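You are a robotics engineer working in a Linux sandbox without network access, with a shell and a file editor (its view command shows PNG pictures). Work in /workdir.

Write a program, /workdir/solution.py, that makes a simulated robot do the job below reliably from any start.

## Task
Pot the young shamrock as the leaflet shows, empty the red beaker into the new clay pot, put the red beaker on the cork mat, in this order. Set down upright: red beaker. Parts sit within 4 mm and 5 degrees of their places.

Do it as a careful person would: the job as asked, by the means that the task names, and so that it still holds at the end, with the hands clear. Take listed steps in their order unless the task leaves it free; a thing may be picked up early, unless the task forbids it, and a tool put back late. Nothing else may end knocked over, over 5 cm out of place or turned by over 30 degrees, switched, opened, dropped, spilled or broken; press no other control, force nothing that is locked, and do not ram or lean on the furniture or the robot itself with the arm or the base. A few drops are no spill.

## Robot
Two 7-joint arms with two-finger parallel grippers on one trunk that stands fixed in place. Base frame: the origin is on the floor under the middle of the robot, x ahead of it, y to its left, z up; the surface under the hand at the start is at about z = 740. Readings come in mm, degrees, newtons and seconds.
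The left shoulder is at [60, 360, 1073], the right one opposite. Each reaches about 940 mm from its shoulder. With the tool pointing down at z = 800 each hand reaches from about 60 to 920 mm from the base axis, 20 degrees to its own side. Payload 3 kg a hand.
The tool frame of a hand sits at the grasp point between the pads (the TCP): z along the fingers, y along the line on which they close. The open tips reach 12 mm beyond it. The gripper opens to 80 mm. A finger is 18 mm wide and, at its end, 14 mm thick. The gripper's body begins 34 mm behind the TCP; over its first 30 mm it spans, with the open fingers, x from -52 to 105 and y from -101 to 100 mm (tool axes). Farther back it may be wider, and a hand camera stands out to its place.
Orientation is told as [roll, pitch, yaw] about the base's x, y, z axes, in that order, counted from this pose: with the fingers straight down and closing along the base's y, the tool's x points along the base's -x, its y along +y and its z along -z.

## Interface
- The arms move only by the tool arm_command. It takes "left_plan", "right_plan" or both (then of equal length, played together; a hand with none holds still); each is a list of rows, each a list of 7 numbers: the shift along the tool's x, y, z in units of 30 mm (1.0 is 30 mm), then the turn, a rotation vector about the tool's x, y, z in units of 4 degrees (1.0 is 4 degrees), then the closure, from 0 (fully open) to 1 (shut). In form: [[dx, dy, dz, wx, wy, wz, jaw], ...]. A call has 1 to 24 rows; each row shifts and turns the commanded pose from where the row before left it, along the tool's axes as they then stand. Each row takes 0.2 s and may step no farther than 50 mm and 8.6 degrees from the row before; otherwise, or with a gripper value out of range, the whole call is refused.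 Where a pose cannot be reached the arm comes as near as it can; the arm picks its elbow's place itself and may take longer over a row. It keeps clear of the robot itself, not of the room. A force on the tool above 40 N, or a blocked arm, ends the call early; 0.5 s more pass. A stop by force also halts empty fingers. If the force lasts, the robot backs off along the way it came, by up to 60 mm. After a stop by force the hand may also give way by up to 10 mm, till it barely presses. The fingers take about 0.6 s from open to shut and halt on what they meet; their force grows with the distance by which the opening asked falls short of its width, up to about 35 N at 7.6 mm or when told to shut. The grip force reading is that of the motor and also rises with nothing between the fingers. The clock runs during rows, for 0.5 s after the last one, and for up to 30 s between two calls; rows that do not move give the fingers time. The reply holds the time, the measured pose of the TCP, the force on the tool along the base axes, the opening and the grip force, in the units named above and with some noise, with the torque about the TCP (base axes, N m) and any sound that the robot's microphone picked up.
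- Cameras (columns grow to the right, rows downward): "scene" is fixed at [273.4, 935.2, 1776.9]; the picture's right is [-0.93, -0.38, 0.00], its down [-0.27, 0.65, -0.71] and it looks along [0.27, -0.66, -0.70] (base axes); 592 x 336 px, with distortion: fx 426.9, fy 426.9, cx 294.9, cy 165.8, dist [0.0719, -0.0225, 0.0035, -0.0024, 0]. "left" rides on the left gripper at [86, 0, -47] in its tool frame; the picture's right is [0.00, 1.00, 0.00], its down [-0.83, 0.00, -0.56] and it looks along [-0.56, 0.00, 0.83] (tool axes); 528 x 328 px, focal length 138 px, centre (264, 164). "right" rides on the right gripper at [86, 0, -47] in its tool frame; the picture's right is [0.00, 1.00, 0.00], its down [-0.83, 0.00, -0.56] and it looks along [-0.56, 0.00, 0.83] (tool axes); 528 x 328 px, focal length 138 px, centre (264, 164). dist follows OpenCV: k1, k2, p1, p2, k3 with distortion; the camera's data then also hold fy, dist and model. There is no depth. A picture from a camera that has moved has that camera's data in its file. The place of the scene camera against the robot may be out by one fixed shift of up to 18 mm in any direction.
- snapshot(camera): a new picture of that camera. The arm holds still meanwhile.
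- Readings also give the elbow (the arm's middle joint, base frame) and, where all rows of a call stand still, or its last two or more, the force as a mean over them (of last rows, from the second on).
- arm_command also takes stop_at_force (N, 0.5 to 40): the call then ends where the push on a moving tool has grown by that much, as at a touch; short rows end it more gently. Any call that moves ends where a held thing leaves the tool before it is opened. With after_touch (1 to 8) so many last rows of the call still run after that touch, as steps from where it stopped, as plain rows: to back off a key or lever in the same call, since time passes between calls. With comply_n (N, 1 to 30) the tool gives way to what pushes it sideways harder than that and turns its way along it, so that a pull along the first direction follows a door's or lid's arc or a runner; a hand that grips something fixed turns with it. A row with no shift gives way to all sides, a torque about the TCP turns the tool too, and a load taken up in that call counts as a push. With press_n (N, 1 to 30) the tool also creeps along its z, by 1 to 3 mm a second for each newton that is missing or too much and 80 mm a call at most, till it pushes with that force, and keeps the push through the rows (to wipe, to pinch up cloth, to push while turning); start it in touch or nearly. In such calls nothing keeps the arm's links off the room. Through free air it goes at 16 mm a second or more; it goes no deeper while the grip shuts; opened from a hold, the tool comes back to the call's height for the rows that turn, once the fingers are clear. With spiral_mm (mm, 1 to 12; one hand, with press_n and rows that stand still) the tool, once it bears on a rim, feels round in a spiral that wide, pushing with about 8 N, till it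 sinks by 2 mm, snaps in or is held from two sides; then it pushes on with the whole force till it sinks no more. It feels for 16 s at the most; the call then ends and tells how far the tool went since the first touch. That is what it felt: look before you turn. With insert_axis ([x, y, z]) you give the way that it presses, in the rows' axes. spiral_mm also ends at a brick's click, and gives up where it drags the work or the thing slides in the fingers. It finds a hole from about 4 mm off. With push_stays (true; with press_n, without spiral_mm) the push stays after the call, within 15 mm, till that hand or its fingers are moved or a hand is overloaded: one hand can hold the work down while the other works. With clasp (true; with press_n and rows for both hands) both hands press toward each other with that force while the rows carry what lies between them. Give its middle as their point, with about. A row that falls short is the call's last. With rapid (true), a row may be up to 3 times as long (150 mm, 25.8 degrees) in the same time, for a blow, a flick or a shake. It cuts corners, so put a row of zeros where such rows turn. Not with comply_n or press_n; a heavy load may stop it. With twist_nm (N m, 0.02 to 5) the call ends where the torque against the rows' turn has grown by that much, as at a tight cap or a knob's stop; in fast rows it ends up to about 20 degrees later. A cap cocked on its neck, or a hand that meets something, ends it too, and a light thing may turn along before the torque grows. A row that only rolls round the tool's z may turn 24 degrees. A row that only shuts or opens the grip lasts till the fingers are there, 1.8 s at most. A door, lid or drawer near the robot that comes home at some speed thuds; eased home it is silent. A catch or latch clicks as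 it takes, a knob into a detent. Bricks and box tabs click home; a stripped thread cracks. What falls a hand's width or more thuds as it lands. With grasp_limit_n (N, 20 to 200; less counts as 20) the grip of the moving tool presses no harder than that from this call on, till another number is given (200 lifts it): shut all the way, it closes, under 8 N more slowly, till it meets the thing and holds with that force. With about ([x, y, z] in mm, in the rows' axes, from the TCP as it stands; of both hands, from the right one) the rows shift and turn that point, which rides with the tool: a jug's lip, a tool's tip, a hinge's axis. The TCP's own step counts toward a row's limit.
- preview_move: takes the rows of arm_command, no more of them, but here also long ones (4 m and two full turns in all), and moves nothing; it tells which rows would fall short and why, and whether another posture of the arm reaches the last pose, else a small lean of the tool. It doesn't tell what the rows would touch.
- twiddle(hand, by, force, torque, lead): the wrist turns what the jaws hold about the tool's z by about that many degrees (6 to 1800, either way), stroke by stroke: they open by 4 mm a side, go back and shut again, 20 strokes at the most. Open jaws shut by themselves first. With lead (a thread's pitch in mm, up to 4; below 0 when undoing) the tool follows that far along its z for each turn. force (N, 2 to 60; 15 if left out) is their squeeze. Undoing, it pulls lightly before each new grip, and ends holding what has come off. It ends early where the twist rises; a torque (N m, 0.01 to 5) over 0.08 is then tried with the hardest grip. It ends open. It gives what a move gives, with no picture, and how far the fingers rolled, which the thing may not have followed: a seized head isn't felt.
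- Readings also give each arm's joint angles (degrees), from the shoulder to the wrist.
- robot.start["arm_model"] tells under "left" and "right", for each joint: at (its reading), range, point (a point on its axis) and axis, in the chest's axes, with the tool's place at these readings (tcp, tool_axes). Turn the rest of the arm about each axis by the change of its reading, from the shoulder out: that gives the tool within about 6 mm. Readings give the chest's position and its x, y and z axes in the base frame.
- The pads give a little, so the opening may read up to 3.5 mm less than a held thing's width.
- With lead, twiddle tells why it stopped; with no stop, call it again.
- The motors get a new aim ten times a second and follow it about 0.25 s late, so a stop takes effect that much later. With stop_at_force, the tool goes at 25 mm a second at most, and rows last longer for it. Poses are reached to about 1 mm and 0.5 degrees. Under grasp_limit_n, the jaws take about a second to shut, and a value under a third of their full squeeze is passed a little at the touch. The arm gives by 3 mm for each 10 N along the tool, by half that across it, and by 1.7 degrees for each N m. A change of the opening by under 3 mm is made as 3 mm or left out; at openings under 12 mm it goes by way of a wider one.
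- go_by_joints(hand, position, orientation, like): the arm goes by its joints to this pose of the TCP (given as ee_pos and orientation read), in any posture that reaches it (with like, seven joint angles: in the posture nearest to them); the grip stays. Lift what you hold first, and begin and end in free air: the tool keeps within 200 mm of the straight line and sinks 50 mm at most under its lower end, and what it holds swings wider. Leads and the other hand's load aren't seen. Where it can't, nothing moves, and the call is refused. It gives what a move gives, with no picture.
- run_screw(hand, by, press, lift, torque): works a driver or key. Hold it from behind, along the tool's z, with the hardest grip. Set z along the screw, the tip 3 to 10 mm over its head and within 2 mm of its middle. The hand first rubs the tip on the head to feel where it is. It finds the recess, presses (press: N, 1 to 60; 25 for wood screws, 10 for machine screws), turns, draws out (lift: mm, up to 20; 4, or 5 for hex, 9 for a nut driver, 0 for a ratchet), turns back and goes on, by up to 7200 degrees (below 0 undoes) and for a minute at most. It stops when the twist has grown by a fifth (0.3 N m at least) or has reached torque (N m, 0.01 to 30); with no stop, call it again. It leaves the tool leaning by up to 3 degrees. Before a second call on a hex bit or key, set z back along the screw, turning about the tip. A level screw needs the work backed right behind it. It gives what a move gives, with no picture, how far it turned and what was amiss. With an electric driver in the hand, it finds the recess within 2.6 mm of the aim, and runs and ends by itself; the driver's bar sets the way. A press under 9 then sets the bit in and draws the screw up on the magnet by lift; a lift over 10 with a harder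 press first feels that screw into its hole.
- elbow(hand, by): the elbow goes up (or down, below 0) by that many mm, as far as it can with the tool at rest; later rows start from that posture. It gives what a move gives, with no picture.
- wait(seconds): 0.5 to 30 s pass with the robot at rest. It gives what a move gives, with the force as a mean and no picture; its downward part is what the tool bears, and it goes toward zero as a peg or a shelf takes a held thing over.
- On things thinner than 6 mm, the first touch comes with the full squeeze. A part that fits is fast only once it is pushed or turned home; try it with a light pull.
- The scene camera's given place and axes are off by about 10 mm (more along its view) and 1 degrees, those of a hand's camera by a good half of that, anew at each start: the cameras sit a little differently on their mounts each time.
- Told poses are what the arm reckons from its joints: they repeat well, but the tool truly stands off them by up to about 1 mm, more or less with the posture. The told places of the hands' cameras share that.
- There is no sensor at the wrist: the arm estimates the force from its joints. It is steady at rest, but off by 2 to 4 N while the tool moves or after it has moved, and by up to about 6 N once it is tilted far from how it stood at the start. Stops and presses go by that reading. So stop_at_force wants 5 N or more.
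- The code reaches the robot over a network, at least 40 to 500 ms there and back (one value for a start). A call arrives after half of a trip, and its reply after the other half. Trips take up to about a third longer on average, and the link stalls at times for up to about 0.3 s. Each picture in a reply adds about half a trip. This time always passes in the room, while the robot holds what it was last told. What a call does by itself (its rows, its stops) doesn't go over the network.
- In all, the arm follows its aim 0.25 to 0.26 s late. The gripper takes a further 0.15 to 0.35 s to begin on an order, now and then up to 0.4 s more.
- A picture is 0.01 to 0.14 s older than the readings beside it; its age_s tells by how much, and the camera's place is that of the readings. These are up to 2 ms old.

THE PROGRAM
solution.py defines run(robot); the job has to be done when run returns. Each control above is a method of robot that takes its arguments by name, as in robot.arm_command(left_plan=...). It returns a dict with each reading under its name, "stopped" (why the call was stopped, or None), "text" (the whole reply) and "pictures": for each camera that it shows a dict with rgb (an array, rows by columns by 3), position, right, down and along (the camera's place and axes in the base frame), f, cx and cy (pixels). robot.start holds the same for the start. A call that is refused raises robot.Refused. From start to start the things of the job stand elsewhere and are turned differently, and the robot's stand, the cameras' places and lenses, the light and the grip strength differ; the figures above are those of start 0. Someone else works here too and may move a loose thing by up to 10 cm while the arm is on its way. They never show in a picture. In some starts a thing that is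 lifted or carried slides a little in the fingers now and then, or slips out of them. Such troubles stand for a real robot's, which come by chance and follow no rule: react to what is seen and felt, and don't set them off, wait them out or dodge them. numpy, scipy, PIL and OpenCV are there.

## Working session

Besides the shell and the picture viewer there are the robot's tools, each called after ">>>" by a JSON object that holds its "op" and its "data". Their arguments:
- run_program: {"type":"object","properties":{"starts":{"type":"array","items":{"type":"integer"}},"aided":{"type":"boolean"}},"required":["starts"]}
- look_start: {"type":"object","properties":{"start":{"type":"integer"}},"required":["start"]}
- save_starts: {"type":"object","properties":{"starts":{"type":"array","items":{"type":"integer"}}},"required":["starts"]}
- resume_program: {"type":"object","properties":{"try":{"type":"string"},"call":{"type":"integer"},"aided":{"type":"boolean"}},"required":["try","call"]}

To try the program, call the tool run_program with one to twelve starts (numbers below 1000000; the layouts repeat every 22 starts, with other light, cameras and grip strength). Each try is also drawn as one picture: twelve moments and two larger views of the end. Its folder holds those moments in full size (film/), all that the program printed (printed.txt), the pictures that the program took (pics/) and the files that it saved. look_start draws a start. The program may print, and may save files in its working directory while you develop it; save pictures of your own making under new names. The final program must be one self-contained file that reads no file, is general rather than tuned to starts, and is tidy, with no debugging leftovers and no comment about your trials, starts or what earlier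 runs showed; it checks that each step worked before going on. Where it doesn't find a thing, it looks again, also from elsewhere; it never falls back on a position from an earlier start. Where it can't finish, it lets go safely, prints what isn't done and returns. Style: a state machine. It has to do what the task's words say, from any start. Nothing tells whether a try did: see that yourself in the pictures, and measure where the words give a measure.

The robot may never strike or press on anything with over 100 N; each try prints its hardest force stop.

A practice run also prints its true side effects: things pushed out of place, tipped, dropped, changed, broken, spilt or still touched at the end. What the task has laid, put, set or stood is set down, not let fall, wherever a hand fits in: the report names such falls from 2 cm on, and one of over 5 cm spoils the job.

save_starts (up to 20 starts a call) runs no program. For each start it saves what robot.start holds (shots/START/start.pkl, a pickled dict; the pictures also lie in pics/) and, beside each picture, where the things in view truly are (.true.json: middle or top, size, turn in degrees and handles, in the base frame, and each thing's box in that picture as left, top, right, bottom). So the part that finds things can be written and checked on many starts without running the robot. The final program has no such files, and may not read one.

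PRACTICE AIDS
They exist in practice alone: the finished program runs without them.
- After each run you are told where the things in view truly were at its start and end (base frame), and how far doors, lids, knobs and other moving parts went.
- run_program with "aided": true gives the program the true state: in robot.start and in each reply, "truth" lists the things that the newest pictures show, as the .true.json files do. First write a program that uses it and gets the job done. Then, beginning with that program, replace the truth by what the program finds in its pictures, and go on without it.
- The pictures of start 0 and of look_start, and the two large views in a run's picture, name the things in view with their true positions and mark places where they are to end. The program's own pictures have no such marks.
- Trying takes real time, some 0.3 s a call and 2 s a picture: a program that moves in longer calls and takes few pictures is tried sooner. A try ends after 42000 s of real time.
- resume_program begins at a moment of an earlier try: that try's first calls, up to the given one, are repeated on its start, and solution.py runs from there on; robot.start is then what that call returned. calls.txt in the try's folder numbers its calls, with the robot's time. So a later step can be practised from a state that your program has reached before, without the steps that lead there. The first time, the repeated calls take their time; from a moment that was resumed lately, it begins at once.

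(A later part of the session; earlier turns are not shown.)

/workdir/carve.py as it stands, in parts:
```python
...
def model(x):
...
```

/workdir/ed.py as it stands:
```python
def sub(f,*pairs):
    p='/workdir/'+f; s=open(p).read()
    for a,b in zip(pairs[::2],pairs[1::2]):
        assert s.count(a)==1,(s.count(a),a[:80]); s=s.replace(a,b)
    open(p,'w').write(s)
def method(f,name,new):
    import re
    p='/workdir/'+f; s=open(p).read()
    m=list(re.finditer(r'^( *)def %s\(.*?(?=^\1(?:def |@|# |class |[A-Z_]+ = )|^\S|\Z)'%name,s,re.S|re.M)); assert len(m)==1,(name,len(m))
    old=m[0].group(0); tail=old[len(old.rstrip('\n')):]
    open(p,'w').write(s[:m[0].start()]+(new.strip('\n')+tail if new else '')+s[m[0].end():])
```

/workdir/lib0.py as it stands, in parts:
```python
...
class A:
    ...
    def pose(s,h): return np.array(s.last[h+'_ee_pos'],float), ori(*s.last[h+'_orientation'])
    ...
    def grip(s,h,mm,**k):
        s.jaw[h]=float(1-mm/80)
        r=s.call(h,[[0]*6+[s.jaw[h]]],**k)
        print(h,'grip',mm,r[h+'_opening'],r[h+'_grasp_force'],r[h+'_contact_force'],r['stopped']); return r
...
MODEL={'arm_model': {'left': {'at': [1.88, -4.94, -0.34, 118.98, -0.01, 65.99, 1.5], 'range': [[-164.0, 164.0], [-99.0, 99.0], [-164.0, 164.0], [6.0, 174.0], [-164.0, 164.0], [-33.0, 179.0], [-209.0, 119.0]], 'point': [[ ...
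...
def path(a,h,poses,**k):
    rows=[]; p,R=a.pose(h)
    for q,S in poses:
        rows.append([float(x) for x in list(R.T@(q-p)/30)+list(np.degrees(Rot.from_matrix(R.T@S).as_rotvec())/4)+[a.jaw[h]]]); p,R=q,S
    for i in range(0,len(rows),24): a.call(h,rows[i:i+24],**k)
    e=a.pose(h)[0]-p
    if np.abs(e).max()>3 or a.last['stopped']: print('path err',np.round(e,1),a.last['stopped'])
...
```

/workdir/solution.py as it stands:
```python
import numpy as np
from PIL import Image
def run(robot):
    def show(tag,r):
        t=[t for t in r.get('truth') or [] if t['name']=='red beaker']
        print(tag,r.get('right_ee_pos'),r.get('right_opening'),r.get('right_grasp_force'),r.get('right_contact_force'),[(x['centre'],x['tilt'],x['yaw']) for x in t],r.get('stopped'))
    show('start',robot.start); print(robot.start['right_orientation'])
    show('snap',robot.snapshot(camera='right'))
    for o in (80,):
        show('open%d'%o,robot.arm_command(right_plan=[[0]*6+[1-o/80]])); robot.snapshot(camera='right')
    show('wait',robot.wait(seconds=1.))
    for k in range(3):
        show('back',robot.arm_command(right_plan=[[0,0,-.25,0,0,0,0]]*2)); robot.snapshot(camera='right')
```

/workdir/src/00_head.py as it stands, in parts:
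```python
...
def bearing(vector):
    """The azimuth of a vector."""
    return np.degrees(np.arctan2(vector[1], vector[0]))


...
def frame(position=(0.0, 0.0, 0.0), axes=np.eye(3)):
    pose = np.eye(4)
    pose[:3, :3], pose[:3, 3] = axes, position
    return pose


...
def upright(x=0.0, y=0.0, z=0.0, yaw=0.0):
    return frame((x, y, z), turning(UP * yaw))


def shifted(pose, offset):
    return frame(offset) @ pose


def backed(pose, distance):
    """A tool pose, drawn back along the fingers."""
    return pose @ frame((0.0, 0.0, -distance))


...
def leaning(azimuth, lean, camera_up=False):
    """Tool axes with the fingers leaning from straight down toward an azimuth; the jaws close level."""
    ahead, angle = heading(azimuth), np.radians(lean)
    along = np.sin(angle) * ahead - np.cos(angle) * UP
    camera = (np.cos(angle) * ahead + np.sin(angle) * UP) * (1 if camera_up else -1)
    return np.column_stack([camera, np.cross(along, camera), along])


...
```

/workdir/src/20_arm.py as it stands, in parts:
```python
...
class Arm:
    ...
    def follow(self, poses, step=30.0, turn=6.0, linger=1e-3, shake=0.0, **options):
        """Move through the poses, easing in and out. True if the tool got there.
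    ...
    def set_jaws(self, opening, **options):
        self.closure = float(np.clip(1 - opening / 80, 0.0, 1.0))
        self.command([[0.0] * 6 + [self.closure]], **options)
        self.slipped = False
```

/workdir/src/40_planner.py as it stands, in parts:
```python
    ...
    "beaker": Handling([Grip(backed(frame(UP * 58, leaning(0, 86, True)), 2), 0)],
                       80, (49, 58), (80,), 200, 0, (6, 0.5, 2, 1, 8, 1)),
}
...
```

View /workdir/tmp/a.png

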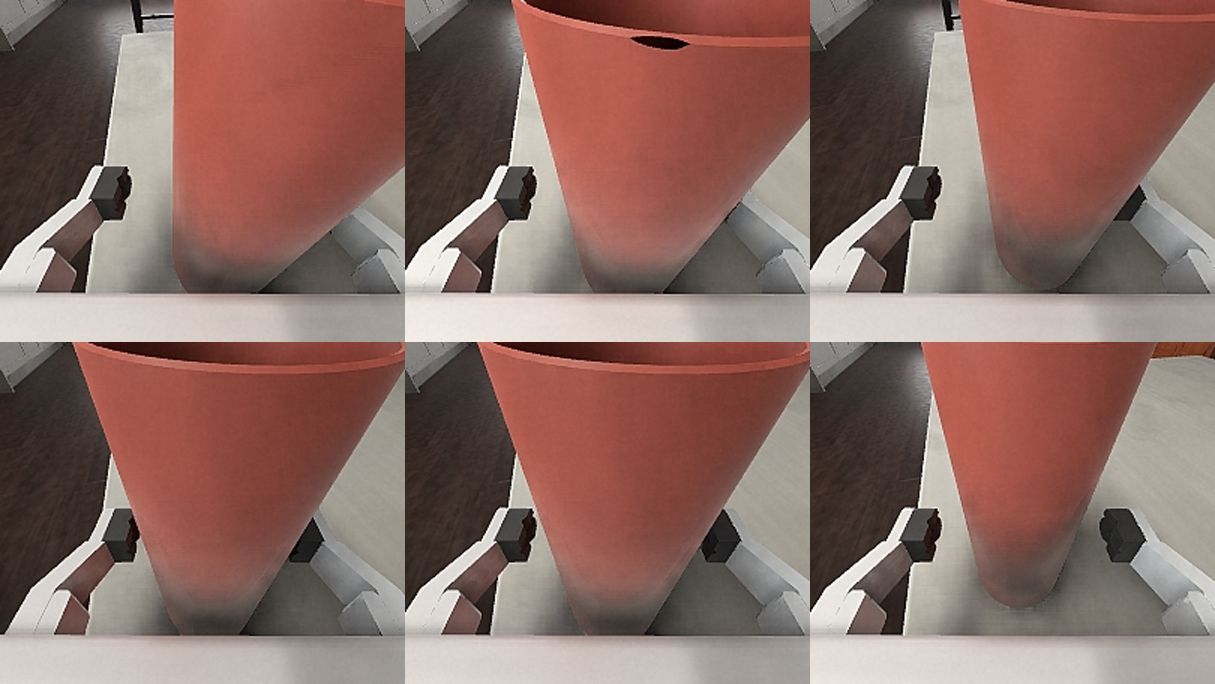

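```bash
cd /workdir; cat > /tmp/x_b.py <<'E'

import lib0x
E
python3 - <<'E'
import sys; sys.path.insert(0,'/workdir')
import lib0
open('/tmp/model.py','w').write('\nMODEL=%r\n'%lib0.MODEL+'''
def mk(robot):
    rd=dict(robot.start); rd.setdefault('arm_model',MODEL); rd.setdefault('chest position',[0,0,1072.9]); rd.setdefault('chest axes',np.eye(3).tolist())
    if 'left_ee_pos' not in rd: rd.update(robot.wait(seconds=.5))
    return rd,[Arm(robot,s,rd) for s in ('left','right')]
''')
E
cat > /tmp/x_b.py <<'E'
def run(robot):
    rd,(L,arm)=mk(robot); rng=np.random.default_rng(SEED); f=open('log.txt','w')
    def T(): 
        t=[t for t in rd['truth'] if t['name']=='red beaker'][0]; return np.array(t['centre'],float),t['tilt']
    arm.closure=1; P0=arm.pose; arm.set_jaws(58); arm.set_jaws(80); robot.snapshot(camera='right'); arm.set_jaws(80); home=T()[0]; grip=HANDLING['beaker'].grips[0].tool
    for k in range(N):
        force,stages=VAR[k%len(VAR)]; c,t=T()
        if t>20: break
        tool=upright(*c[:2],740,75+rng.uniform(-12,12))@grip@frame(rng.normal(0,1,3))
        arm.follow([tool]); arm.set_jaws(0,grasp_limit_n=force); o=arm.opening
        arm.follow([shifted(arm.pose,UP*15+(home-c)*(1,1,0))],step=10); arm.follow([shifted(arm.pose,UP*-17)],step=5,stop_at_force=7); a=T()[0]; log=[]
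        for s in stages:
            arm.set_jaws(s); c,t=T(); log.append((round(float((c-a)@arm.pose[:3,1])),t))
        stuck=abs(log[-1][0])>3 or log[-1][1]>1
        print(force,stages,o,log,'STUCK' if stuck else '',file=f,flush=True)
        if stuck:
            for s in (66,80): arm.set_jaws(s); c,t=T(); print('   wiggle',s,round(float((c-a)@arm.pose[:3,1])),t,file=f)
SEED=0; N=150; VAR=[(200,(80,)),(200,(58,80)),(20,(80,))]
E
cat src/*.py /tmp/model.py /tmp/x_b.py > solution.py
```

```text
(no output)
```

>>> {"op": "resume_program", "data": {"try": "068_start21", "call": 189, "aided": true}}

```text
start 21: the program ran to its end; ended at 1590 s after 818 calls; force stops 0; side effects: none; picture: runs/071_start21/film.png
truly, at the start (base frame, mm): wooden pot stand middle [764.0, -71.0, 750.0], turned -89.0 degrees; yellow name label middle [631.0, -218.0, 769.0], turned -63.0 degrees; glazed saucer middle [657.0, 156.0, 753.0], turned -86.0 degrees; new clay pot middle [839.0, 196.0, 783.0], turned -105.0 degrees; drainage disc middle [592.0, 296.0, 746.0], turned 154.0 degrees; coir disc middle [905.0, 375.0, 747.0], turned -97.0 degrees; young shamrock middle [779.0, -325.0, 763.0], turned -88.0 degrees; red beaker middle [744.0, -236.0, 810.0], turned -176.0 degrees; cork mat top [597.0, -356.0, 745.0], turned 6.0 degrees
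truly, at the end (base frame, mm): wooden pot stand middle [764.0, -71.0, 750.0], turned -89.0 degrees; yellow name label middle [676.0, -73.0, 769.0], turned -89.0 degrees; glazed saucer middle [779.0, -72.0, 759.0], turned -130.0 degrees; new clay pot middle [780.0, -71.0, 795.0], turned -122.0 degrees; drainage disc middle [777.0, -71.0, 765.0], turned -85.0 degrees; coir disc middle [780.0, -68.0, 777.0], turned -128.0 degrees; young shamrock middle [779.0, -70.0, 807.0], turned -84.0 degrees; red beaker middle [578.0, 141.0, 810.0], turned -151.0 degrees; cork mat top [597.0, -356.0, 745.0], turned 6.0 degrees; fourth young leaf tuft middle [756.0, -56.0, 879.0], turned to -0.0 degrees (shut -45.0, open 60.0); third young leaf tuft middle [784.0, -44.0, 882.0], turned to 0.0 degrees (shut -45.0, open 60.0); fifth young leaf tuft middle [759.0, -87.0, 878.0], turned to -0.6 degrees (shut -45.0, open 60.0); second young leaf tuft middle [806.0, -66.0, 878.0], turned to -0.6 degrees (shut -45.0, open 60.0); first young leaf tuft middle [790.0, -96.0, 874.0], turned to -0.7 degrees (shut -45.0, open 60.0); little label block middle [631.0, -218.0, 750.0], turned -63.0 degrees
truly, parts that move: fourth young leaf tuft turns from -45 (shut) to 60 (open) degrees: -0 at the start, -0 to -0 on the way, -0 at the end; third young leaf tuft turns from -45 (shut) to 60 (open) degrees: 0 at the start, 0 to 0 on the way, 0 at the end; fifth young leaf tuft turns from -45 (shut) to 60 (open) degrees: -0.6 at the start, -0.6 to -0.6 on the way, -0.6 at the end; second young leaf tuft turns from -45 (shut) to 60 (open) degrees: -0.6 at the start, -0.6 to -0.6 on the way, -0.6 at the end; first young leaf tuft turns from -45 (shut) to 60 (open) degrees: -0.7 at the start, -0.7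 to -0.7 on the way, -0.7 at the end
```

```bash
cd /workdir; f=$(ls -d runs/071*)/log.txt; wc -l $f; grep -A2 STUCK $f; sed 's/ [0-9.]* \[/ [/' $f | sort | uniq -c | sort -k2,3 | head -40
```

```text
164 runs/071_start21/log.txt
20 (80,) 54.6 [(13, 2)] STUCK
   wiggle 66 4 0
   wiggle 80 4 0
--
200 (58, 80) 53.6 [(-1, 4), (-11, 0)] STUCK
   wiggle 66 -4 0
   wiggle 80 -4 0
--
200 (80,) 53.6 [(-11, 0)] STUCK
   wiggle 66 -4 0
   wiggle 80 -4 0
--
200 (58, 80) 54.6 [(-2, 4), (-12, 4)] STUCK
   wiggle 66 -5 4
   wiggle 80 -12 4
--
200 (58, 80) 53.3 [(1, 2), (11, 0)] STUCK
   wiggle 66 4 0
   wiggle 80 4 0
--
20 (80,) 54.9 [(13, 3)] STUCK
   wiggle 66 5 0
   wiggle 80 5 0
--
20 (80,) 54.6 [(12, 2)] STUCK
   wiggle 66 5 0
   wiggle 80 5 0
      1    wiggle 66 -5 4
      2    wiggle 66 -4 0
      2    wiggle 66 4 0
      2    wiggle 66 5 0
      1    wiggle 80 -12 4
      2    wiggle 80 -4 0
      2    wiggle 80 4 0
      2    wiggle 80 5 0
      1 20 (80,) [(12, 2)] STUCK
      1 20 (80,) [(13, 2)] STUCK
      1 20 (80,) [(13, 3)] STUCK
      5 20 (80,) [(-1, 0)] 
      5 20 (80,) [(1, 0)] 
     37 20 (80,) [(0, 0)] 
      1 200 (58, 80) [(-1, 4), (-11, 0)] STUCK
      1 200 (58, 80) [(-2, 4), (-12, 4)] STUCK
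      1 200 (58, 80) [(1, 2), (11, 0)] STUCK
      1 200 (58, 80) [(1, 3), (0, 0)] 
      1 200 (58, 80) [(1, 3), (1, 0)] 
      1 200 (58, 80) [(2, 0), (2, 0)] 
      4 200 (58, 80) [(-1, 0), (-1, 0)] 
     11 200 (58, 80) [(1, 0), (1, 0)] 
     29 200 (58, 80) [(0, 0), (0, 0)] 
      1 200 (80,) [(-1, 0)] 
      1 200 (80,) [(-11, 0)] STUCK
      1 200 (80,) [(2, 0)] 
     13 200 (80,) [(1, 0)] 
     34 200 (80,) [(0, 0)] 
```

```bash
cd /workdir; cat > /tmp/x_b.py <<'E'
def run(robot):
    rd,(L,arm)=mk(robot); rng=np.random.default_rng(SEED); f=open('log.txt','w')
    def T(): 
        t=[t for t in rd['truth'] if t['name']=='red beaker'][0]; T.yaw=t['yaw']; return np.array(t['centre'],float),t['tilt']
    arm.closure=1; P0=arm.pose; arm.set_jaws(58); arm.set_jaws(80); robot.snapshot(camera='right'); arm.set_jaws(80); home=T()[0]; grip=HANDLING['beaker'].grips[0].tool
    for k in range(N):
        c,t=T()
        if t>20: break
        az=75+rng.uniform(-12,12); dz=rng.uniform(-8,2); rel=(T.yaw-az)%22.5
        tool=upright(*c[:2],740,az)@grip@frame((rng.normal(0,1),rng.normal(0,.7),dz))
        arm.follow([tool]); arm.set_jaws(0,grasp_limit_n=200); o=arm.opening
        arm.follow([shifted(arm.pose,UP*4+(home-c)*(1,1,0))],step=10); arm.follow([shifted(arm.pose,UP*-4)],step=5); a,t0=T(); rel2=(T.yaw-az)%22.5
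        def st(): c,t=T(); return '%d,%d t%d'%(*((c-a)@arm.pose[:3,1:3]).round(),t)
        arm.set_jaws(80); c,t=T(); stuck=abs((c-a)@arm.pose[:3,1])>3 or t>1
        s='%.1f %.1f %.1f %.1f %d %d '%(dz,rel,rel2,o,t0,stuck)+st()
        if stuck:
            rd.update(robot.wait(seconds=2.)); s+=' | wait '+st()
            if k%2:
                arm.set_jaws(62); s+=' | 62 '+st(); arm.set_jaws(80); s+=' | 80 '+st()
            P=arm.pose; arm.follow([backed(P,12)],step=5); s+=' | back '+st(); arm.follow([P],step=5); s+=' | fwd '+st()
        print(s,file=f,flush=True)
SEED=1; N=400
E
cat src/*.py /tmp/model.py /tmp/x_b.py > solution.py
```

```text
(no output)
```

>>> {"op": "resume_program", "data": {"try": "068_start21", "call": 189, "aided": true}}

```text
start 21: the program ran to its end; ended at 3249 s after 2110 calls; force stops 0; side effects: none; picture: runs/072_start21/film.png
truly, at the start (base frame, mm): wooden pot stand middle [764.0, -71.0, 750.0], turned -89.0 degrees; yellow name label middle [631.0, -218.0, 769.0], turned -63.0 degrees; glazed saucer middle [657.0, 156.0, 753.0], turned -86.0 degrees; new clay pot middle [839.0, 196.0, 783.0], turned -105.0 degrees; drainage disc middle [592.0, 296.0, 746.0], turned 154.0 degrees; coir disc middle [905.0, 375.0, 747.0], turned -97.0 degrees; young shamrock middle [779.0, -325.0, 763.0], turned -88.0 degrees; red beaker middle [744.0, -236.0, 810.0], turned -176.0 degrees; cork mat top [597.0, -356.0, 745.0], turned 6.0 degrees
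truly, at the end (base frame, mm): wooden pot stand middle [764.0, -71.0, 750.0], turned -89.0 degrees; glazed saucer middle [779.0, -72.0, 759.0], turned -130.0 degrees; new clay pot middle [780.0, -71.0, 795.0], turned -122.0 degrees; drainage disc middle [777.0, -71.0, 765.0], turned -85.0 degrees; coir disc middle [780.0, -68.0, 777.0], turned -128.0 degrees; young shamrock middle [779.0, -70.0, 807.0], turned -84.0 degrees; red beaker middle [580.0, 141.0, 810.0], turned -167.0 degrees; cork mat top [597.0, -356.0, 745.0], turned 6.0 degrees; fourth young leaf tuft middle [756.0, -56.0, 879.0], turned to -0.0 degrees (shut -45.0, open 60.0); third young leaf tuft middle [784.0, -44.0, 882.0], turned to 0.0 degrees (shut -45.0, open 60.0); fifth young leaf tuft middle [759.0, -87.0, 878.0], turned to -0.6 degrees (shut -45.0, open 60.0); second young leaf tuft middle [806.0, -66.0, 878.0], turned to -0.6 degrees (shut -45.0, open 60.0); first young leaf tuft middle [790.0, -96.0, 874.0], turned to -0.7 degrees (shut -45.0, open 60.0); little label block middle [631.0, -218.0, 750.0], turned -63.0 degrees
truly, parts that move: fourth young leaf tuft turns from -45 (shut) to 60 (open) degrees: -0 at the start, -0 to -0 on the way, -0 at the end; third young leaf tuft turns from -45 (shut) to 60 (open) degrees: 0 at the start, 0 to 0 on the way, 0 at the end; fifth young leaf tuft turns from -45 (shut) to 60 (open) degrees: -0.6 at the start, -0.6 to -0.6 on the way, -0.6 at the end; second young leaf tuft turns from -45 (shut) to 60 (open) degrees: -0.6 at the start, -0.6 to -0.6 on the way, -0.6 at the end; first young leaf tuft turns from -45 (shut) to 60 (open) degrees: -0.7 at the start, -0.7 to -0.7 on the way, -0.7 at the end
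```

```bash
cd /workdir; f=$(ls -d runs/072*)/log.txt; wc -l $f; grep wait $f | sort -n; awk '{b=int(($1+8)/2); n[b]++; s[b]+=$6} END{for(b in n) print b*2-8,n[b],s[b]}' $f | sort -n
```

```text
400 runs/072_start21/log.txt
-7.9 7.9 6.4 53.9 3 1 -12,-5 t0 | wait -12,-5 t0 | 62 -3,-6 t0 | 80 -3,-6 t0 | back -3,-6 t0 | fwd -3,-6 t0
-6.6 18.6 18.6 52.7 0 1 -11,-5 t2 | wait -11,-6 t0 | 62 -1,-4 t0 | 80 -1,-4 t0 | back -1,-4 t0 | fwd -1,-4 t0
-6.0 3.8 2.8 53.6 3 1 9,-6 t0 | wait 9,-6 t0 | 62 1,-6 t0 | 80 1,-6 t0 | back 1,-6 t0 | fwd 1,-6 t0
-5.4 8.1 8.1 53.9 1 1 -11,-8 t0 | wait -11,-7 t0 | back -11,-8 t0 | fwd -11,-7 t0
-5.0 16.8 16.8 52.7 0 1 -12,-5 t2 | wait -11,-5 t0 | 62 -2,-5 t0 | 80 -11,-5 t0 | back -11,-5 t0 | fwd -10,-5 t0
-5.0 4.6 4.6 53.6 2 1 12,-3 t4 | wait 9,-3 t0 | 62 3,-3 t0 | 80 3,-3 t0 | back 3,-3 t0 | fwd 3,-3 t0
-4.9 9.7 9.7 53.6 3 1 7,1 t0 | wait 7,1 t0 | back 7,1 t0 | fwd 7,1 t0
-4.8 18.2 18.2 52.7 1 1 11,-11 t0 | wait 11,-11 t0 | back 12,-17 t0 | fwd 11,-12 t0
-4.8 3.5 3.5 53.6 2 1 13,-3 t3 | wait 13,-4 t0 | back 12,-4 t0 | fwd 12,-4 t0
-4.8 5.0 5.0 53.6 2 1 10,-6 t1 | wait 10,-5 t0 | back 10,-5 t0 | fwd 10,-5 t0
-4.7 7.8 7.8 53.6 3 1 9,-5 t0 | wait 9,-5 t0 | back 12,-12 t0 | fwd 10,-7 t0
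-4.7 9.3 9.3 53.6 3 1 9,-2 t0 | wait 9,-2 t0 | 62 2,-3 t0 | 80 2,-3 t0 | back 2,-3 t0 | fwd 2,-3 t0
-4.6 7.6 7.6 53.9 3 1 11,-5 t0 | wait 11,-5 t0 | back 11,-5 t0 | fwd 11,-5 t0
-4.3 8.3 8.3 53.6 2 1 -8,-7 t0 | wait -8,-7 t0 | 62 -2,-6 t0 | 80 -2,-6 t0 | back -2,-6 t0 | fwd -2,-6 t0
-4.2 1.1 1.1 53.6 2 1 -11,-8 t0 | wait -11,-8 t0 | back -12,-12 t0 | fwd -11,-12 t0
-4.2 8.5 7.5 53.6 2 1 9,-5 t0 | wait 9,-5 t0 | 62 3,-4 t0 | 80 3,-4 t0 | back 3,-4 t0 | fwd 3,-4 t0
-3.8 19.9 18.9 53.0 1 1 12,-6 t2 | wait 11,-7 t0 | 62 2,-6 t0 | 80 2,-6 t0 | back 2,-6 t0 | fwd 2,-6 t0
-3.3 6.4 6.4 53.6 2 1 11,-4 t0 | wait 11,-4 t0 | 62 3,-3 t0 | 80 3,-3 t0 | back 3,-3 t0 | fwd 3,-3 t0
-2.8 18.5 17.5 53.3 3 1 13,-7 t2 | wait 12,-7 t0 | 62 3,-7 t0 | 80 3,-7 t0 | back 3,-7 t0 | fwd 3,-7 t0
-1.7 9.2 10.2 53.3 1 1 12,-2 t0 | wait 12,-2 t0 | back 12,-10 t0 | fwd 12,-5 t0
-0.8 10.6 10.6 53.3 1 1 12,-3 t0 | wait 12,-3 t0 | back 12,-10 t0 | fwd 12,-6 t0
-0.6 6.2 6.2 53.3 0 1 13,-2 t1 | wait 13,-2 t1 | back 13,-9 t0 | fwd 12,-4 t0
-0.1 8.1 8.1 53.9 2 1 -12,-6 t0 | wait -12,-6 t0 | back -11,-10 t0 | fwd -11,-7 t0
0.3 4.9 4.9 53.6 2 1 -12,-4 t3 | wait -12,-3 t0 | 62 -3,-4 t0 | 80 -3,-4 t0 | back -3,-4 t0 | fwd -3,-4 t0
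0.4 10.9 10.9 53.6 1 1 -12,-6 t0 | wait -12,-6 t0 | 62 -3,-6 t0 | 80 -3,-6 t0 | back -3,-6 t0 | fwd -3,-6 t0
0.6 10.7 10.7 53.6 3 1 -11,-6 t0 | wait -11,-6 t0 | 62 -4,-6 t0 | 80 -4,-6 t0 | back -4,-6 t0 | fwd -4,-6 t0
-8 73 2
-6 99 14
-4 70 3
-2 77 4
0 80 3
2 1 0
```

```bash
cd /workdir
python3 - <<'E'
import sys; sys.path.insert(0,'/workdir')
from ed import *
sub('src/40_planner.py',"80, (49, 58), (80,), 200","80, (49, 58), (80, 62, 80), 200")
E
cat /tmp/x_rel3.py; grep -B3 -A3 'MOVED drainage' runs/068_start19/log.txt runs/068_start15/log.txt | cut -d/ -f3- | cut -c1-160; grep -h 'REL drai\|REL coir' runs/068*/log.txt runs/052*/log.txt | cut -d' ' -f3- | sort; ls -d runs/04[4-9]*
```

```text
def run(robot):
    S=_Spy(robot); job=Job(S); arm=job.arms[0]; rng=np.random.default_rng(3)
    def cen(k): return np.array(S.T[k]['centre'],float)
    k='coir disc'; first=True
    for l,depth,h in [(0,4,13),(0,8,17),(7,4,16),(14,4,20),(14,7,23),(22,5,25),(22,5,19)]*24:
        c=cen(k); az=rng.uniform(-15,15); home=cen('drainage disc')
        if c[2]<752 and np.linalg.norm(c-home)<80 or S.T[k]['tilt']>3: S.log('FELL OFF'); return
        tool=backed(frame((c[0],c[1],(757 if c[2]>752 else 746)+6-depth),leaning(az,l)),10)
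        tool[2,3]=max(tool[2,3],(751.5 if c[2]>752 else 740.5)+12*np.cos(np.radians(l))+9*np.sin(np.radians(l)))
        arm.closure=1-78/80
        if first: arm.follow([shifted(tool,UP*120)]); S.snapshot(camera='left'); first=False
        if not arm.follow([shifted(tool,UP*25),tool],step=12): S.log('unreach'); continue
        arm.set_jaws(0,grasp_limit_n=20); o=arm.opening; P=arm.pose
        arm.follow([shifted(P,UP*(h+11*(c[2]<752))),shifted(P,UP*(h+11*(c[2]<752))+(home-c)*(1,1,0)+rng.uniform(-.5,.5,3))],step=12); a=cen(k); y0=S.T[k]['yaw']
        if a[2]<762: S.log('lost'); arm.set_jaws(70); continue
        arm.set_jaws(o+2.6); arm.set_jaws(62); b=cen(k)
        S.log('DROP coir',l,'%d/%d'%(depth,h),'%.1f'%o,b[2]-a[2],np.linalg.norm(cen('drainage disc')-home).round(1),*np.round([(b-a)@heading(az),(b-a)@heading(az+90)],1))
log.txt-152.1 #80 grasp open 53.6 -> carry intool [ 0.3 -0.2 -0.2] 
log.txt-158.0 #82 weigh_up v28 True o53.6 priore(0.2,0.1,0.4) s0.12/116 e(-0.2,-0.2,0.4) 
log.txt-158.0 #82 confirm v28 pot True s0.74/174 e(-1.1,-0.4,-0.8) 
log.txt:165.1 #85    MOVED drainage disc [766.0, 46.0, 792.0] [  2.  -4. -27.] yaw 0.0 tilt 0 arm_command tcp [ 1.  0. 13.] -> [ 1.  0. 13.]
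log.txt-168.6 #87 REL drai g1 o53.6 t0 -0.4 0.6 -0.5 > -0.3 -3.9 -27.5
log.txt-168.6 #87 set_down -> check goal z787 TRUEMISS (1.6,-3.9) z759 tilt0 
log.txt-178.2 #92 confirm v29 stand True s1.00/42 e(0.3,-0.4,0.1 y-0) 
--
log.txt-224.8 #107 confirm v37 pot True s0.93/181 e(-0.7,-0.9,-0.8) 
log.txt-226.8 #109 weigh_up v38 True o53.2 priore(0.9,-1.8,0.5) s0.99/99 e(0.5,-1.8,0.7) 
log.txt-226.8 #109 confirm v38 pot True s0.89/181 e(-0.5,-1.2,-0.8) 
log.txt:234.5 #112    MOVED drainage disc [826.0, -89.0, 794.0] [  1.  -3. -29.] yaw 0.0 tilt 0 arm_command tcp [ 2. -2. 13.] -> [ 2. -2. 13.]
log.txt-238.3 #114 REL drai g2 o53.2 t0 0.7 1.2 -0.5 > -0.5 -1.7 -29.5
log.txt-238.3 #114 set_down -> check goal z789 TRUEMISS (3.0,2.1) z759 tilt0 
log.txt-250.9 #119 confirm v39 stand True s0.89/97 e(0.3,-1.2,0.1 y0) 
REL coir g0 o53.4 t0 1.6 -1.1 1.0 > 1.1 1.1 -16.0
REL coir g0 o53.6 t0 -0.4 0.4 1.0 > -0.3 -0.6 -16.0
REL coir g0 o53.6 t0 -0.7 -1.2 1.0 > -0.7 -1.2 1.0
REL coir g1 o53.3 t0 0.6 0.3 0.0 > 0.6 0.3 -16.0
REL coir g1 o53.4 t0 1.0 -0.8 1.0 > 0.0 -2.9 -16.0
REL coir g2 o53.6 t0 0.1 -0.6 1.0 > 0.1 -0.6 -20.0
REL coir g3 o53.6 t0 -2.3 -1.1 -1.0 > -2.4 -2.1 -18.0
REL coir g3 o53.7 t0 -1.9 -0.5 1.0 > -1.9 -0.5 1.0
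REL coir g4 o53.2 t0 1.2 -0.7 1.0 > 1.2 -0.7 1.0
REL coir g5 o53.6 t0 1.1 0.4 1.0 > 1.0 -0.6 -22.0
REL coir g6 o54.1 t0 2.8 -0.5 -0.0 > 2.8 -0.5 -30.0
REL coir g7 o53.3 t7 -1.7 -1.1 0.0 > -0.4 -3.0 -28.0
REL coir g8 o53.7 t0 -0.6 -0.8 -1.0 > -0.6 -0.8 -34.0
REL coir g9 o53.5 t0 0.2 0.0 -1.0 > -0.4 1.3 -36.0
REL coir g9 o53.6 t0 -0.9 0.4 0.0 > 0.5 -2.2 -36.0
REL coir g9 o53.6 t0 0.3 -2.6 1.0 > 0.7 -1.7 -36.0
REL drai g0 o53.7 t0 -1.0 -0.3 0.5 > -1.0 -0.3 0.5
REL drai g0 o53.8 t0 0.3 1.0 0.5 > 0.3 1.0 0.5
REL drai g0 o54.0 t0 1.5 -1.7 0.5 > 1.5 -1.7 0.5
REL drai g1 o53.3 t0 0.9 0.5 0.5 > 0.9 0.5 0.5
REL drai g1 o53.5 t0 -1.2 0.7 0.5 > -1.5 1.7 0.5
REL drai g1 o53.6 t0 -0.4 0.6 -0.5 > -0.3 -3.9 -27.5
REL drai g1 o53.6 t0 -1.0 0.2 0.5 > -1.0 0.2 -27.5
REL drai g1 o53.6 t0 1.9 0.5 0.5 > 1.9 0.5 0.5
REL drai g1 o53.7 t0 0.5 -0.8 -0.5 > 0.5 -0.8 -29.5
REL drai g1 o53.7 t0 2.2 -0.6 -0.5 > 2.0 0.3 -29.5
REL drai g1 o54.3 t0 1.3 0.2 0.5 > -0.5 -1.1 -29.5
REL drai g2 o53.2 t0 0.7 1.2 -0.5 > -0.5 -1.7 -29.5
REL drai g2 o53.6 t0 2.0 -0.3 0.5 > 1.7 1.1 -31.5
REL drai g2 o53.6 t0 2.4 -0.4 0.5 > 2.4 -0.4 -31.5
REL drai g2 o53.9 t0 0.8 -0.1 0.5 > 0.8 -0.1 -31.5
REL drai g3 o53.6 t0 -0.4 -1.4 -0.5 > -0.1 -2.8 -31.5
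REL drai g4 o53.5 t0 -0.9 -0.7 0.5 > -0.8 0.7 -33.5
REL drai g4 o53.6 t0 1.5 1.0 1.5 > 2.1 1.8 -33.5
REL drai g4 o53.9 t0 2.1 -0.1 0.5 > 2.9 -0.5 -33.5
runs/044_start0
runs/044_start1
runs/044_start2
runs/044_start5
runs/044_start6
runs/044_start7
runs/045_start0
runs/046_start4
runs/047_start0
runs/047_start4
runs/048_start4
runs/049_start6
```

```bash
cd /workdir; cat > /tmp/x_d.py <<'E'
def run(robot):
    rd,(arm,R)=mk(robot); rng=np.random.default_rng(SEED); f=open('log.txt','w')
    def T(k=NAME): 
        t=[t for t in rd['truth'] if t['name']==k][0]; T.tilt=t['tilt']; return np.array(t['centre'],float)
    arm.closure=1; robot.snapshot(camera='left'); rd.update(robot.wait(seconds=.5)); home=T(); az0=bearing(arm.pose[:3,2]*(1,1,0)-.01*arm.pose[:3,0]); up=arm.pose[2,0]>0
    for k in range(N):
        name,stages,depth=VAR[k%len(VAR)]; c=T()
        P=arm.pose; arm.follow([shifted(P,(home-c)*(1,1,0)+UP*(746+H-c[2])+rng.uniform(-.5,.5,3))],step=12); a=T(); o=arm.opening; fell=None; os_=[]
        for i,s in enumerate(stages):
            arm.set_jaws(s if s>20 else o+s); os_.append(arm.opening)
            if fell is None and T()[2]<750: fell=i; break
        arm.set_jaws(78); b=T()
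        print(name,o,fell,os_[-1],b[2]-a[2],*np.round((b-a)@arm.pose[:3,:2],1),file=f,flush=True)
        depth=VAR[(k+1)%len(VAR)][2]
        tool=backed(frame((b[0],b[1],752-depth),leaning(rng.uniform(-15,15),rng.choice(LEANS))),10)@frame(rng.normal(0,.6,3)*(1,1,0))
        arm.follow([shifted(tool,UP*20),tool],step=12); arm.set_jaws(0,grasp_limit_n=20)
NAME='drainage disc'; SEED=1; N=360; H=28; LEANS=(0,0,7,14)
VAR=[('57',(57,62),4),('56',(56,59.2,63),4),('55',(55,58.2,62),4),('53',(53,56.2,59.4,63),4),('54',(54,57.2,62),4),('57d7',(57,62),7)]
E
cat src/*.py /tmp/model.py /tmp/x_d.py > solution.py; grep -A7 'choose == drain' runs/068_start14/log.txt | cut -c1-140;  grep -A7 'choose == drain' runs/068_start16/log.txt | head -8| cut -c1-140
cat > /tmp/sd.py <<'E'
import sys,glob,collections,numpy as np
R=collections.defaultdict(list)
for l in open(glob.glob('/workdir/runs/%s*/log.txt'%sys.argv[1])[0]):
    w=l.split()
    if len(w)==7: R[w[0]].append([float(x) if x!='None' else -1 for x in w[1:]])
for k,a in R.items():
    a=np.array(a); d=np.hypot(a[:,4],a[:,5]); print('%-8s n%d o%.1f fell%s at %.1f drop %.0f  rms x%.2f y%.2f  >2.5:%d >3.5:%d max %.1f'%(k,len(a),a[:,0].mean(),dict(collections.Counter(a[:,1].astype(int).tolist())),a[:,2].mean(),-a[:,3].mean(),*np.sqrt((a[:,4:]**2).mean(0)),(d>2.5).sum(),(d>3.5).sum(),d.max()))
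E
```

```text
147.2 #67 choose == drainage disc: drainage disc left grip4 cost11  (2s cpu)
153.6 #69 confirm v24 drainage disc True s0.91/3600 e(-2.1,-1.9,-0.5) 
156.5 #71 confirm v25 drainage disc True s0.91/3600 e(-2.0,-0.9,-0.5) 
159.0 #73 confirm v26 drainage disc True s0.85/3600 e(-2.6,-0.8,-0.5) 
165.2 #77 weigh_up v27 True o53.6 priore(-2.6,-0.9,-0.7) s0.62/104 e(-2.1,-0.6,-0.9) 
165.2 #77 grasp open 53.6 -> carry intool [ 2.5 -0.1 -1. ] 
173.5 #80 weigh_up v28 True o53.6 priore(0.9,-2.2,-0.1) s0.26/105 e(0.7,-2.0,-0.3) 
173.5 #80 confirm v28 pot True s0.67/192 e(0.1,-0.4,-0.8) 
150.5 #84 choose == drainage disc: drainage disc left grip0 cost6 ASIDE [580. 140. 740.] (13s cpu)
171.6 #88 confirm v30 drainage disc True s0.92/3600 e(0.2,1.1,-0.5) 
173.6 #90 confirm v31 drainage disc True s0.91/3600 e(0.3,0.7,-0.5) 
175.6 #92 confirm v32 drainage disc True s0.91/3600 e(0.5,0.7,-0.5) 
181.2 #96 weigh_up v33 True o53.7 priore(0.1,0.3,-0.1) s1.00/121 e(-0.4,1.2,0.0) 
181.2 #96 grasp open 53.7 -> carry intool [ 0.4 -0.1 -0.1] 
184.1 #98 weigh_up v34 True o53.7 priore(0.1,1.1,-1.1) s1.00/121 e(0.0,1.3,-0.8) 
192.4 #103 REL drai g0 o53.7 t0 -1.0 -0.3 0.5 > -1.0 -0.3 0.5
```

>>> {"op": "resume_program", "data": {"try": "068_start16", "call": 96, "aided": true}}

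```text
start 16: the program ran to its end; ended at 3257 s after 1862 calls; force stops 0; side effects: rp crock is still touched; picture: runs/073_start16/film.png
truly, at the start (base frame, mm): wooden pot stand middle [788.0, -122.0, 750.0], turned -96.0 degrees; yellow name label middle [641.0, -301.0, 769.0], turned -118.0 degrees; glazed saucer middle [627.0, 153.0, 753.0], turned 59.0 degrees; new clay pot middle [835.0, 89.0, 783.0], turned -17.0 degrees; drainage disc middle [599.0, 312.0, 746.0], turned -96.0 degrees; coir disc middle [852.0, 261.0, 747.0], turned -57.0 degrees; young shamrock middle [611.0, -178.0, 763.0], turned -173.0 degrees; red beaker middle [862.0, -295.0, 810.0], turned -178.0 degrees; cork mat top [736.0, -461.0, 745.0], turned -151.0 degrees; second young leaf tuft middle [615.0, -205.0, 834.0], turned to 0.0 degrees (shut -45.0, open 60.0); first young leaf tuft middle [584.0, -189.0, 830.0], turned to 0.0 degrees (shut -45.0, open 60.0); fifth young leaf tuft middle [593.0, -157.0, 834.0], turned to 0.0 degrees (shut -45.0, open 60.0); third young leaf tuft middle [637.0, -182.0, 838.0], turned to 0.0 degrees (shut -45.0, open 60.0); fourth young leaf tuft middle [625.0, -155.0, 836.0], turned to 0.0 degrees (shut -45.0, open 60.0); little label block middle [641.0, -301.0, 750.0], turned -118.0 degrees
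truly, at the end (base frame, mm): wooden pot stand middle [788.0, -122.0, 750.0], turned -96.0 degrees; yellow name label middle [641.0, -301.0, 769.0], turned -118.0 degrees; glazed saucer middle [804.0, -126.0, 759.0], turned 38.0 degrees; new clay pot middle [804.0, -125.0, 795.0], turned -26.0 degrees; drainage disc middle [597.0, 307.0, 746.0], turned -93.0 degrees; coir disc middle [852.0, 261.0, 747.0], turned -57.0 degrees; young shamrock middle [611.0, -178.0, 763.0], turned -173.0 degrees; red beaker middle [862.0, -295.0, 810.0], turned -178.0 degrees; cork mat top [736.0, -461.0, 745.0], turned -151.0 degrees; second young leaf tuft middle [615.0, -205.0, 834.0], turned to 0.0 degrees (shut -45.0, open 60.0); first young leaf tuft middle [584.0, -189.0, 830.0], turned to 0.0 degrees (shut -45.0, open 60.0)
truly, parts that move: second young leaf tuft turns from -45 (shut) to 60 (open) degrees: 0 at the start, 0 to 0 on the way, 0 at the end; first young leaf tuft turns from -45 (shut) to 60 (open) degrees: 0 at the start, 0 to 0 on the way, 0 at the end; fifth young leaf tuft turns from -45 (shut) to 60 (open) degrees: 0 at the start, 0 to 0 on the way, 0 at the end; third young leaf tuft turns from -45 (shut) to 60 (open) degrees: 0 at the start, 0 to 0 on the way, 0 at the end; fourth young leaf tuft turns from -45 (shut) to 60 (open) degrees: 0 at the start, 0 to 0 on the way, 0 at the end
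```

```bash
cd /workdir; python3 /tmp/sd.py 073
```

```text
57       n60 o53.7 fell{0: 60} at 56.9 drop 28  rms x4.32 y0.59  >2.5:33 >3.5:26 max 7.7
56       n60 o53.7 fell{0: 60} at 56.0 drop 28  rms x3.57 y0.67  >2.5:27 >3.5:19 max 8.7
55       n60 o53.6 fell{0: 60} at 56.1 drop 28  rms x3.28 y0.81  >2.5:27 >3.5:16 max 12.3
53       n60 o53.7 fell{1: 60} at 56.3 drop 28  rms x3.93 y0.69  >2.5:32 >3.5:23 max 7.8
54       n60 o53.6 fell{0: 60} at 55.0 drop 28  rms x3.66 y0.73  >2.5:29 >3.5:18 max 7.8
57d7     n60 o54.2 fell{0: 60} at 57.2 drop 28  rms x4.21 y0.76  >2.5:37 >3.5:28 max 7.7
```

```bash
cd /workdir; python3 - <<'E'
import numpy as np,collections
R=collections.defaultdict(list)
for l in open('/workdir/runs/073_start16/log.txt'):
    w=l.split(); x=float(w[5]); x=min((x-s*28*np.sin(np.radians(a)) for a in (0,7,14) for s in (1,)),key=abs) if x>0 else min((x+28*np.sin(np.radians(a)) for a in (0,7,14)),key=abs)
    R[w[0]].append((x,float(w[6])))
for k,a in R.items():
    a=np.array(a); print(k,np.sqrt((a**2).mean(0)).round(2),np.sort(np.abs(a[:,1]))[-6:])
E
for r in 046_start4 047_start0 047_start4 048_start4; do grep -h DROP runs/$r/log.txt | awk -v r=$r '{k=$4" "$5" "$6; n[k]++; y=$NF; x=$(NF-1); sy[k]+=y*y; sx[k]+=x*x; if(x*x+y*y>m[k])m[k]=x*x+y*y} END{for(k in n) printf "%s %s n%d x%.1f y%.1f max%.1f\n",r,k,n[k],sqrt(sx[k]/n[k]),sqrt(sy[k]/n[k]),sqrt(m[k])}' | sort | head -12; done
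```

```text
57 [0.53 0.59] [1.1 1.1 1.1 1.2 1.2 2. ]
56 [0.57 0.67] [1.  1.  1.1 1.4 1.9 3. ]
55 [0.79 0.81] [1.  1.1 1.1 1.3 3.1 3.9]
53 [0.53 0.69] [1.1 1.1 1.1 1.1 2.1 3.1]
54 [0.41 0.73] [1.1 1.2 2.  2.  2.2 3.1]
57d7 [0.44 0.76] [1.1 1.1 1.2 2.  2.  3.2]
046_start4 drai 22 1.6 n16 x0.6 y0.8 max2.3
046_start4 drai 22 2.1 n16 x0.4 y0.9 max2.0
046_start4 drai 22 2.6 n16 x0.6 y0.5 max2.3
046_start4 drai 22 3.2 n16 x0.5 y0.9 max3.0
046_start4 drai 22 4.0 n16 x0.8 y1.0 max3.6
046_start4 drai 22 one n16 x0.3 y0.8 max2.3
046_start4 drai 22 ramp n16 x0.6 y0.7 max1.4
046_start4 drai 22 soft n16 x0.7 y0.8 max2.2
047_start0 coir 22 2.6 n19 x1.0 y2.1 max8.5
047_start0 coir 22 one n20 x1.0 y2.0 max5.0
047_start0 coir 22 ramp n19 x1.2 y1.4 max4.5
047_start0 coir 22 soft n20 x0.9 y1.3 max5.0
047_start0 coir 22 soft0 n20 x0.6 y1.8 max5.1
047_start4 coir 22 2.6 n20 x0.8 y1.4 max6.4
047_start4 coir 22 one n20 x0.8 y2.2 max9.2
047_start4 coir 22 ramp n20 x0.6 y0.9 max3.0
047_start4 coir 22 soft n19 x1.0 y1.8 max7.6
047_start4 coir 22 soft0 n20 x1.2 y1.8 max4.5
048_start4 coir 0 4/13 n24 x0.4 y0.7 max2.2
048_start4 coir 0 8/17 n24 x0.7 y1.0 max3.0
048_start4 coir 14 4/20 n24 x0.6 y0.7 max2.2
048_start4 coir 14 7/23 n24 x1.3 y2.4 max9.5
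048_start4 coir 22 5/19 n24 x0.9 y0.8 max3.6
048_start4 coir 22 5/25 n24 x0.8 y0.8 max2.8
048_start4 coir 7 4/16 n24 x1.2 y0.7 max5.0
```

```bash
cd /workdir; sed -i 's/\*np.round((b-a)@arm.pose\[:3,:2\],1)/*np.round([(b-a)@np.cross(arm.pose[:3,1],UP),(b-a)@arm.pose[:3,1]],1)/; s/^NAME=.*/NAME="drainage disc"; SEED=2; N=120; H=28; LEANS=(0,0,7,14)/; s/^VAR=.*/VAR=[("57",(57,62),4),("55",(55,58.2,62),4),("57d7",(57,62),7)]/' /tmp/x_d.py; sed -i 's/leaning(rng.uniform(-15,15),rng.choice(LEANS))),10)@frame(rng.normal(0,.6,3)\*(1,1,0))/leaning(rng.uniform(-15,15),rng.choice(LEANS),UPCAM)),10)@frame(rng.normal(0,1,3)*(1.3,1,.5))/' /tmp/x_d.py; echo 'UPCAM=False' >> /tmp/x_d.py
sed -i 's/^    for k in range(N):/    az=bearing(-arm.pose[:3,0]); print(az,file=f)\n    for k in range(N):/; s/leaning(rng.uniform(-15,15),/leaning(az+rng.uniform(-15,15),/' /tmp/x_d.py;  sed -i 's/LEANS=(0,0,7,14)/LEANS=(0,)/' /tmp/x_d.py; cat src/*.py /tmp/model.py /tmp/x_d.py > solution.py; grep 'REL drai\|REL coir' runs/068*/log.txt runs/052*/log.txt | awk '$NF<-5{sub(/runs./,"");sub(/.log.txt/,""); print}' | cut -c1-90 | awk '{print $1,$4,$5,$6,"shift",$12-$8,$13-$9,$14-$10}' | sed 's/:[0-9.]*//' | paste - -
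```

```text
068_start14 drai g4 o53.6 shift 0.6 0.8 -35	068_start14 coir g5 o53.6 shift -0.1 -1 -23
068_start15 drai g2 o53.2 shift -1.2 -2.9 -29	068_start15 coir g3 o53.6 shift -0.1 -1 -17
068_start16 drai g1 o53.7 shift 0 0 -29	068_start16 coir g1 o53.4 shift -1 -2.1 -17
068_start17 drai g2 o53.6 shift -0.3 1.4 -32	068_start17 coir g2 o53.6 shift 0 0 -21
068_start18 drai g1 o54.3 shift -1.8 -1.3 -30	068_start18 coir g6 o54.1 shift 0 0 -30
068_start19 drai g1 o53.6 shift 0.1 -4.5 -27	068_start19 coir g8 o53.7 shift 0 0 -33
068_start20 drai g2 o53.6 shift 0 0 -32	068_start20 coir g1 o53.3 shift 0 0 -16
068_start21 drai g4 o53.9 shift 0.8 -0.4 -34	068_start21 coir g7 o53.3 shift 1.3 -1.9 -28
052_start10 drai g2 o53.9 shift 0 0 -32	052_start10 coir g9 o53.6 shift 0.4 0.9 -37
052_start11 drai g4 o53.5 shift 0.1 1.4 -34	052_start11 coir g9 o53.5 shift -0.6 1.3 -35
052_start12 drai g1 o53.7 shift -0.2 0.9 -29	052_start12 coir g0 o53.4 shift -0.5 2.2 -17
052_start13 drai g1 o53.6 shift 0 0 -28	052_start13 coir g0 o53.6 shift 0.1 -1 -17
052_start8 drai g3 o53.6 shift 0.3 -1.4 -31	052_start8 coir g9 o53.6 shift 1.4 -2.6 -36
```

>>> {"op": "resume_program", "data": {"try": "068_start19", "call": 80, "aided": true}}

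```text
start 19: the program ran to its end; ended at 1150 s after 602 calls; force stops 0; side effects: rp crock is still touched; picture: runs/074_start19/film.png
truly, at the start (base frame, mm): wooden pot stand middle [766.0, 30.0, 750.0], turned -2.0 degrees; yellow name label middle [616.0, -68.0, 769.0], turned -73.0 degrees; glazed saucer middle [581.0, 285.0, 753.0], turned -114.0 degrees; new clay pot middle [802.0, 271.0, 783.0], turned -66.0 degrees; drainage disc middle [566.0, 469.0, 746.0], turned 144.0 degrees; coir disc middle [919.0, 421.0, 747.0], turned 4.0 degrees; young shamrock middle [877.0, -241.0, 763.0], turned 70.0 degrees; red beaker middle [754.0, -204.0, 810.0], turned -40.0 degrees; cork mat top [777.0, -384.0, 745.0], turned -10.0 degrees
truly, at the end (base frame, mm): wooden pot stand middle [766.0, 30.0, 750.0], turned -2.0 degrees; yellow name label middle [616.0, -68.0, 769.0], turned -73.0 degrees; glazed saucer middle [768.0, 45.0, 759.0], turned -147.0 degrees; new clay pot middle [767.0, 46.0, 795.0], turned -82.0 degrees; drainage disc middle [568.0, 469.0, 746.0], turned 155.0 degrees; coir disc middle [919.0, 421.0, 747.0], turned 4.0 degrees; young shamrock middle [877.0, -241.0, 763.0], turned 70.0 degrees; red beaker middle [754.0, -204.0, 810.0], turned -40.0 degrees; cork mat top [777.0, -384.0, 745.0], turned -10.0 degrees
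truly, parts that move: second young leaf tuft turns from -45 (shut) to 60 (open) degrees: 0 at the start, 0 to 0 on the way, 0 at the end; first young leaf tuft turns from -45 (shut) to 60 (open) degrees: 0 at the start, 0 to 0 on the way, 0 at the end; third young leaf tuft turns from -45 (shut) to 60 (open) degrees: 0 at the start, 0 to 0 on the way, 0 at the end; fifth young leaf tuft turns from -45 (shut) to 60 (open) degrees: 0 at the start, 0 to 0 on the way, 0 at the end
```

```bash
cd /workdir; python3 /tmp/sd.py 074
```

```text
57       n40 o53.5 fell{0: 40} at 57.5 drop 28  rms x0.55 y1.48  >2.5:3 >3.5:2 max 7.0
55       n40 o53.6 fell{0: 40} at 55.1 drop 28  rms x0.34 y0.55  >2.5:0 >3.5:0 max 1.4
57d7     n40 o54.1 fell{0: 40} at 57.6 drop 28  rms x0.41 y0.66  >2.5:1 >3.5:0 max 3.1
```

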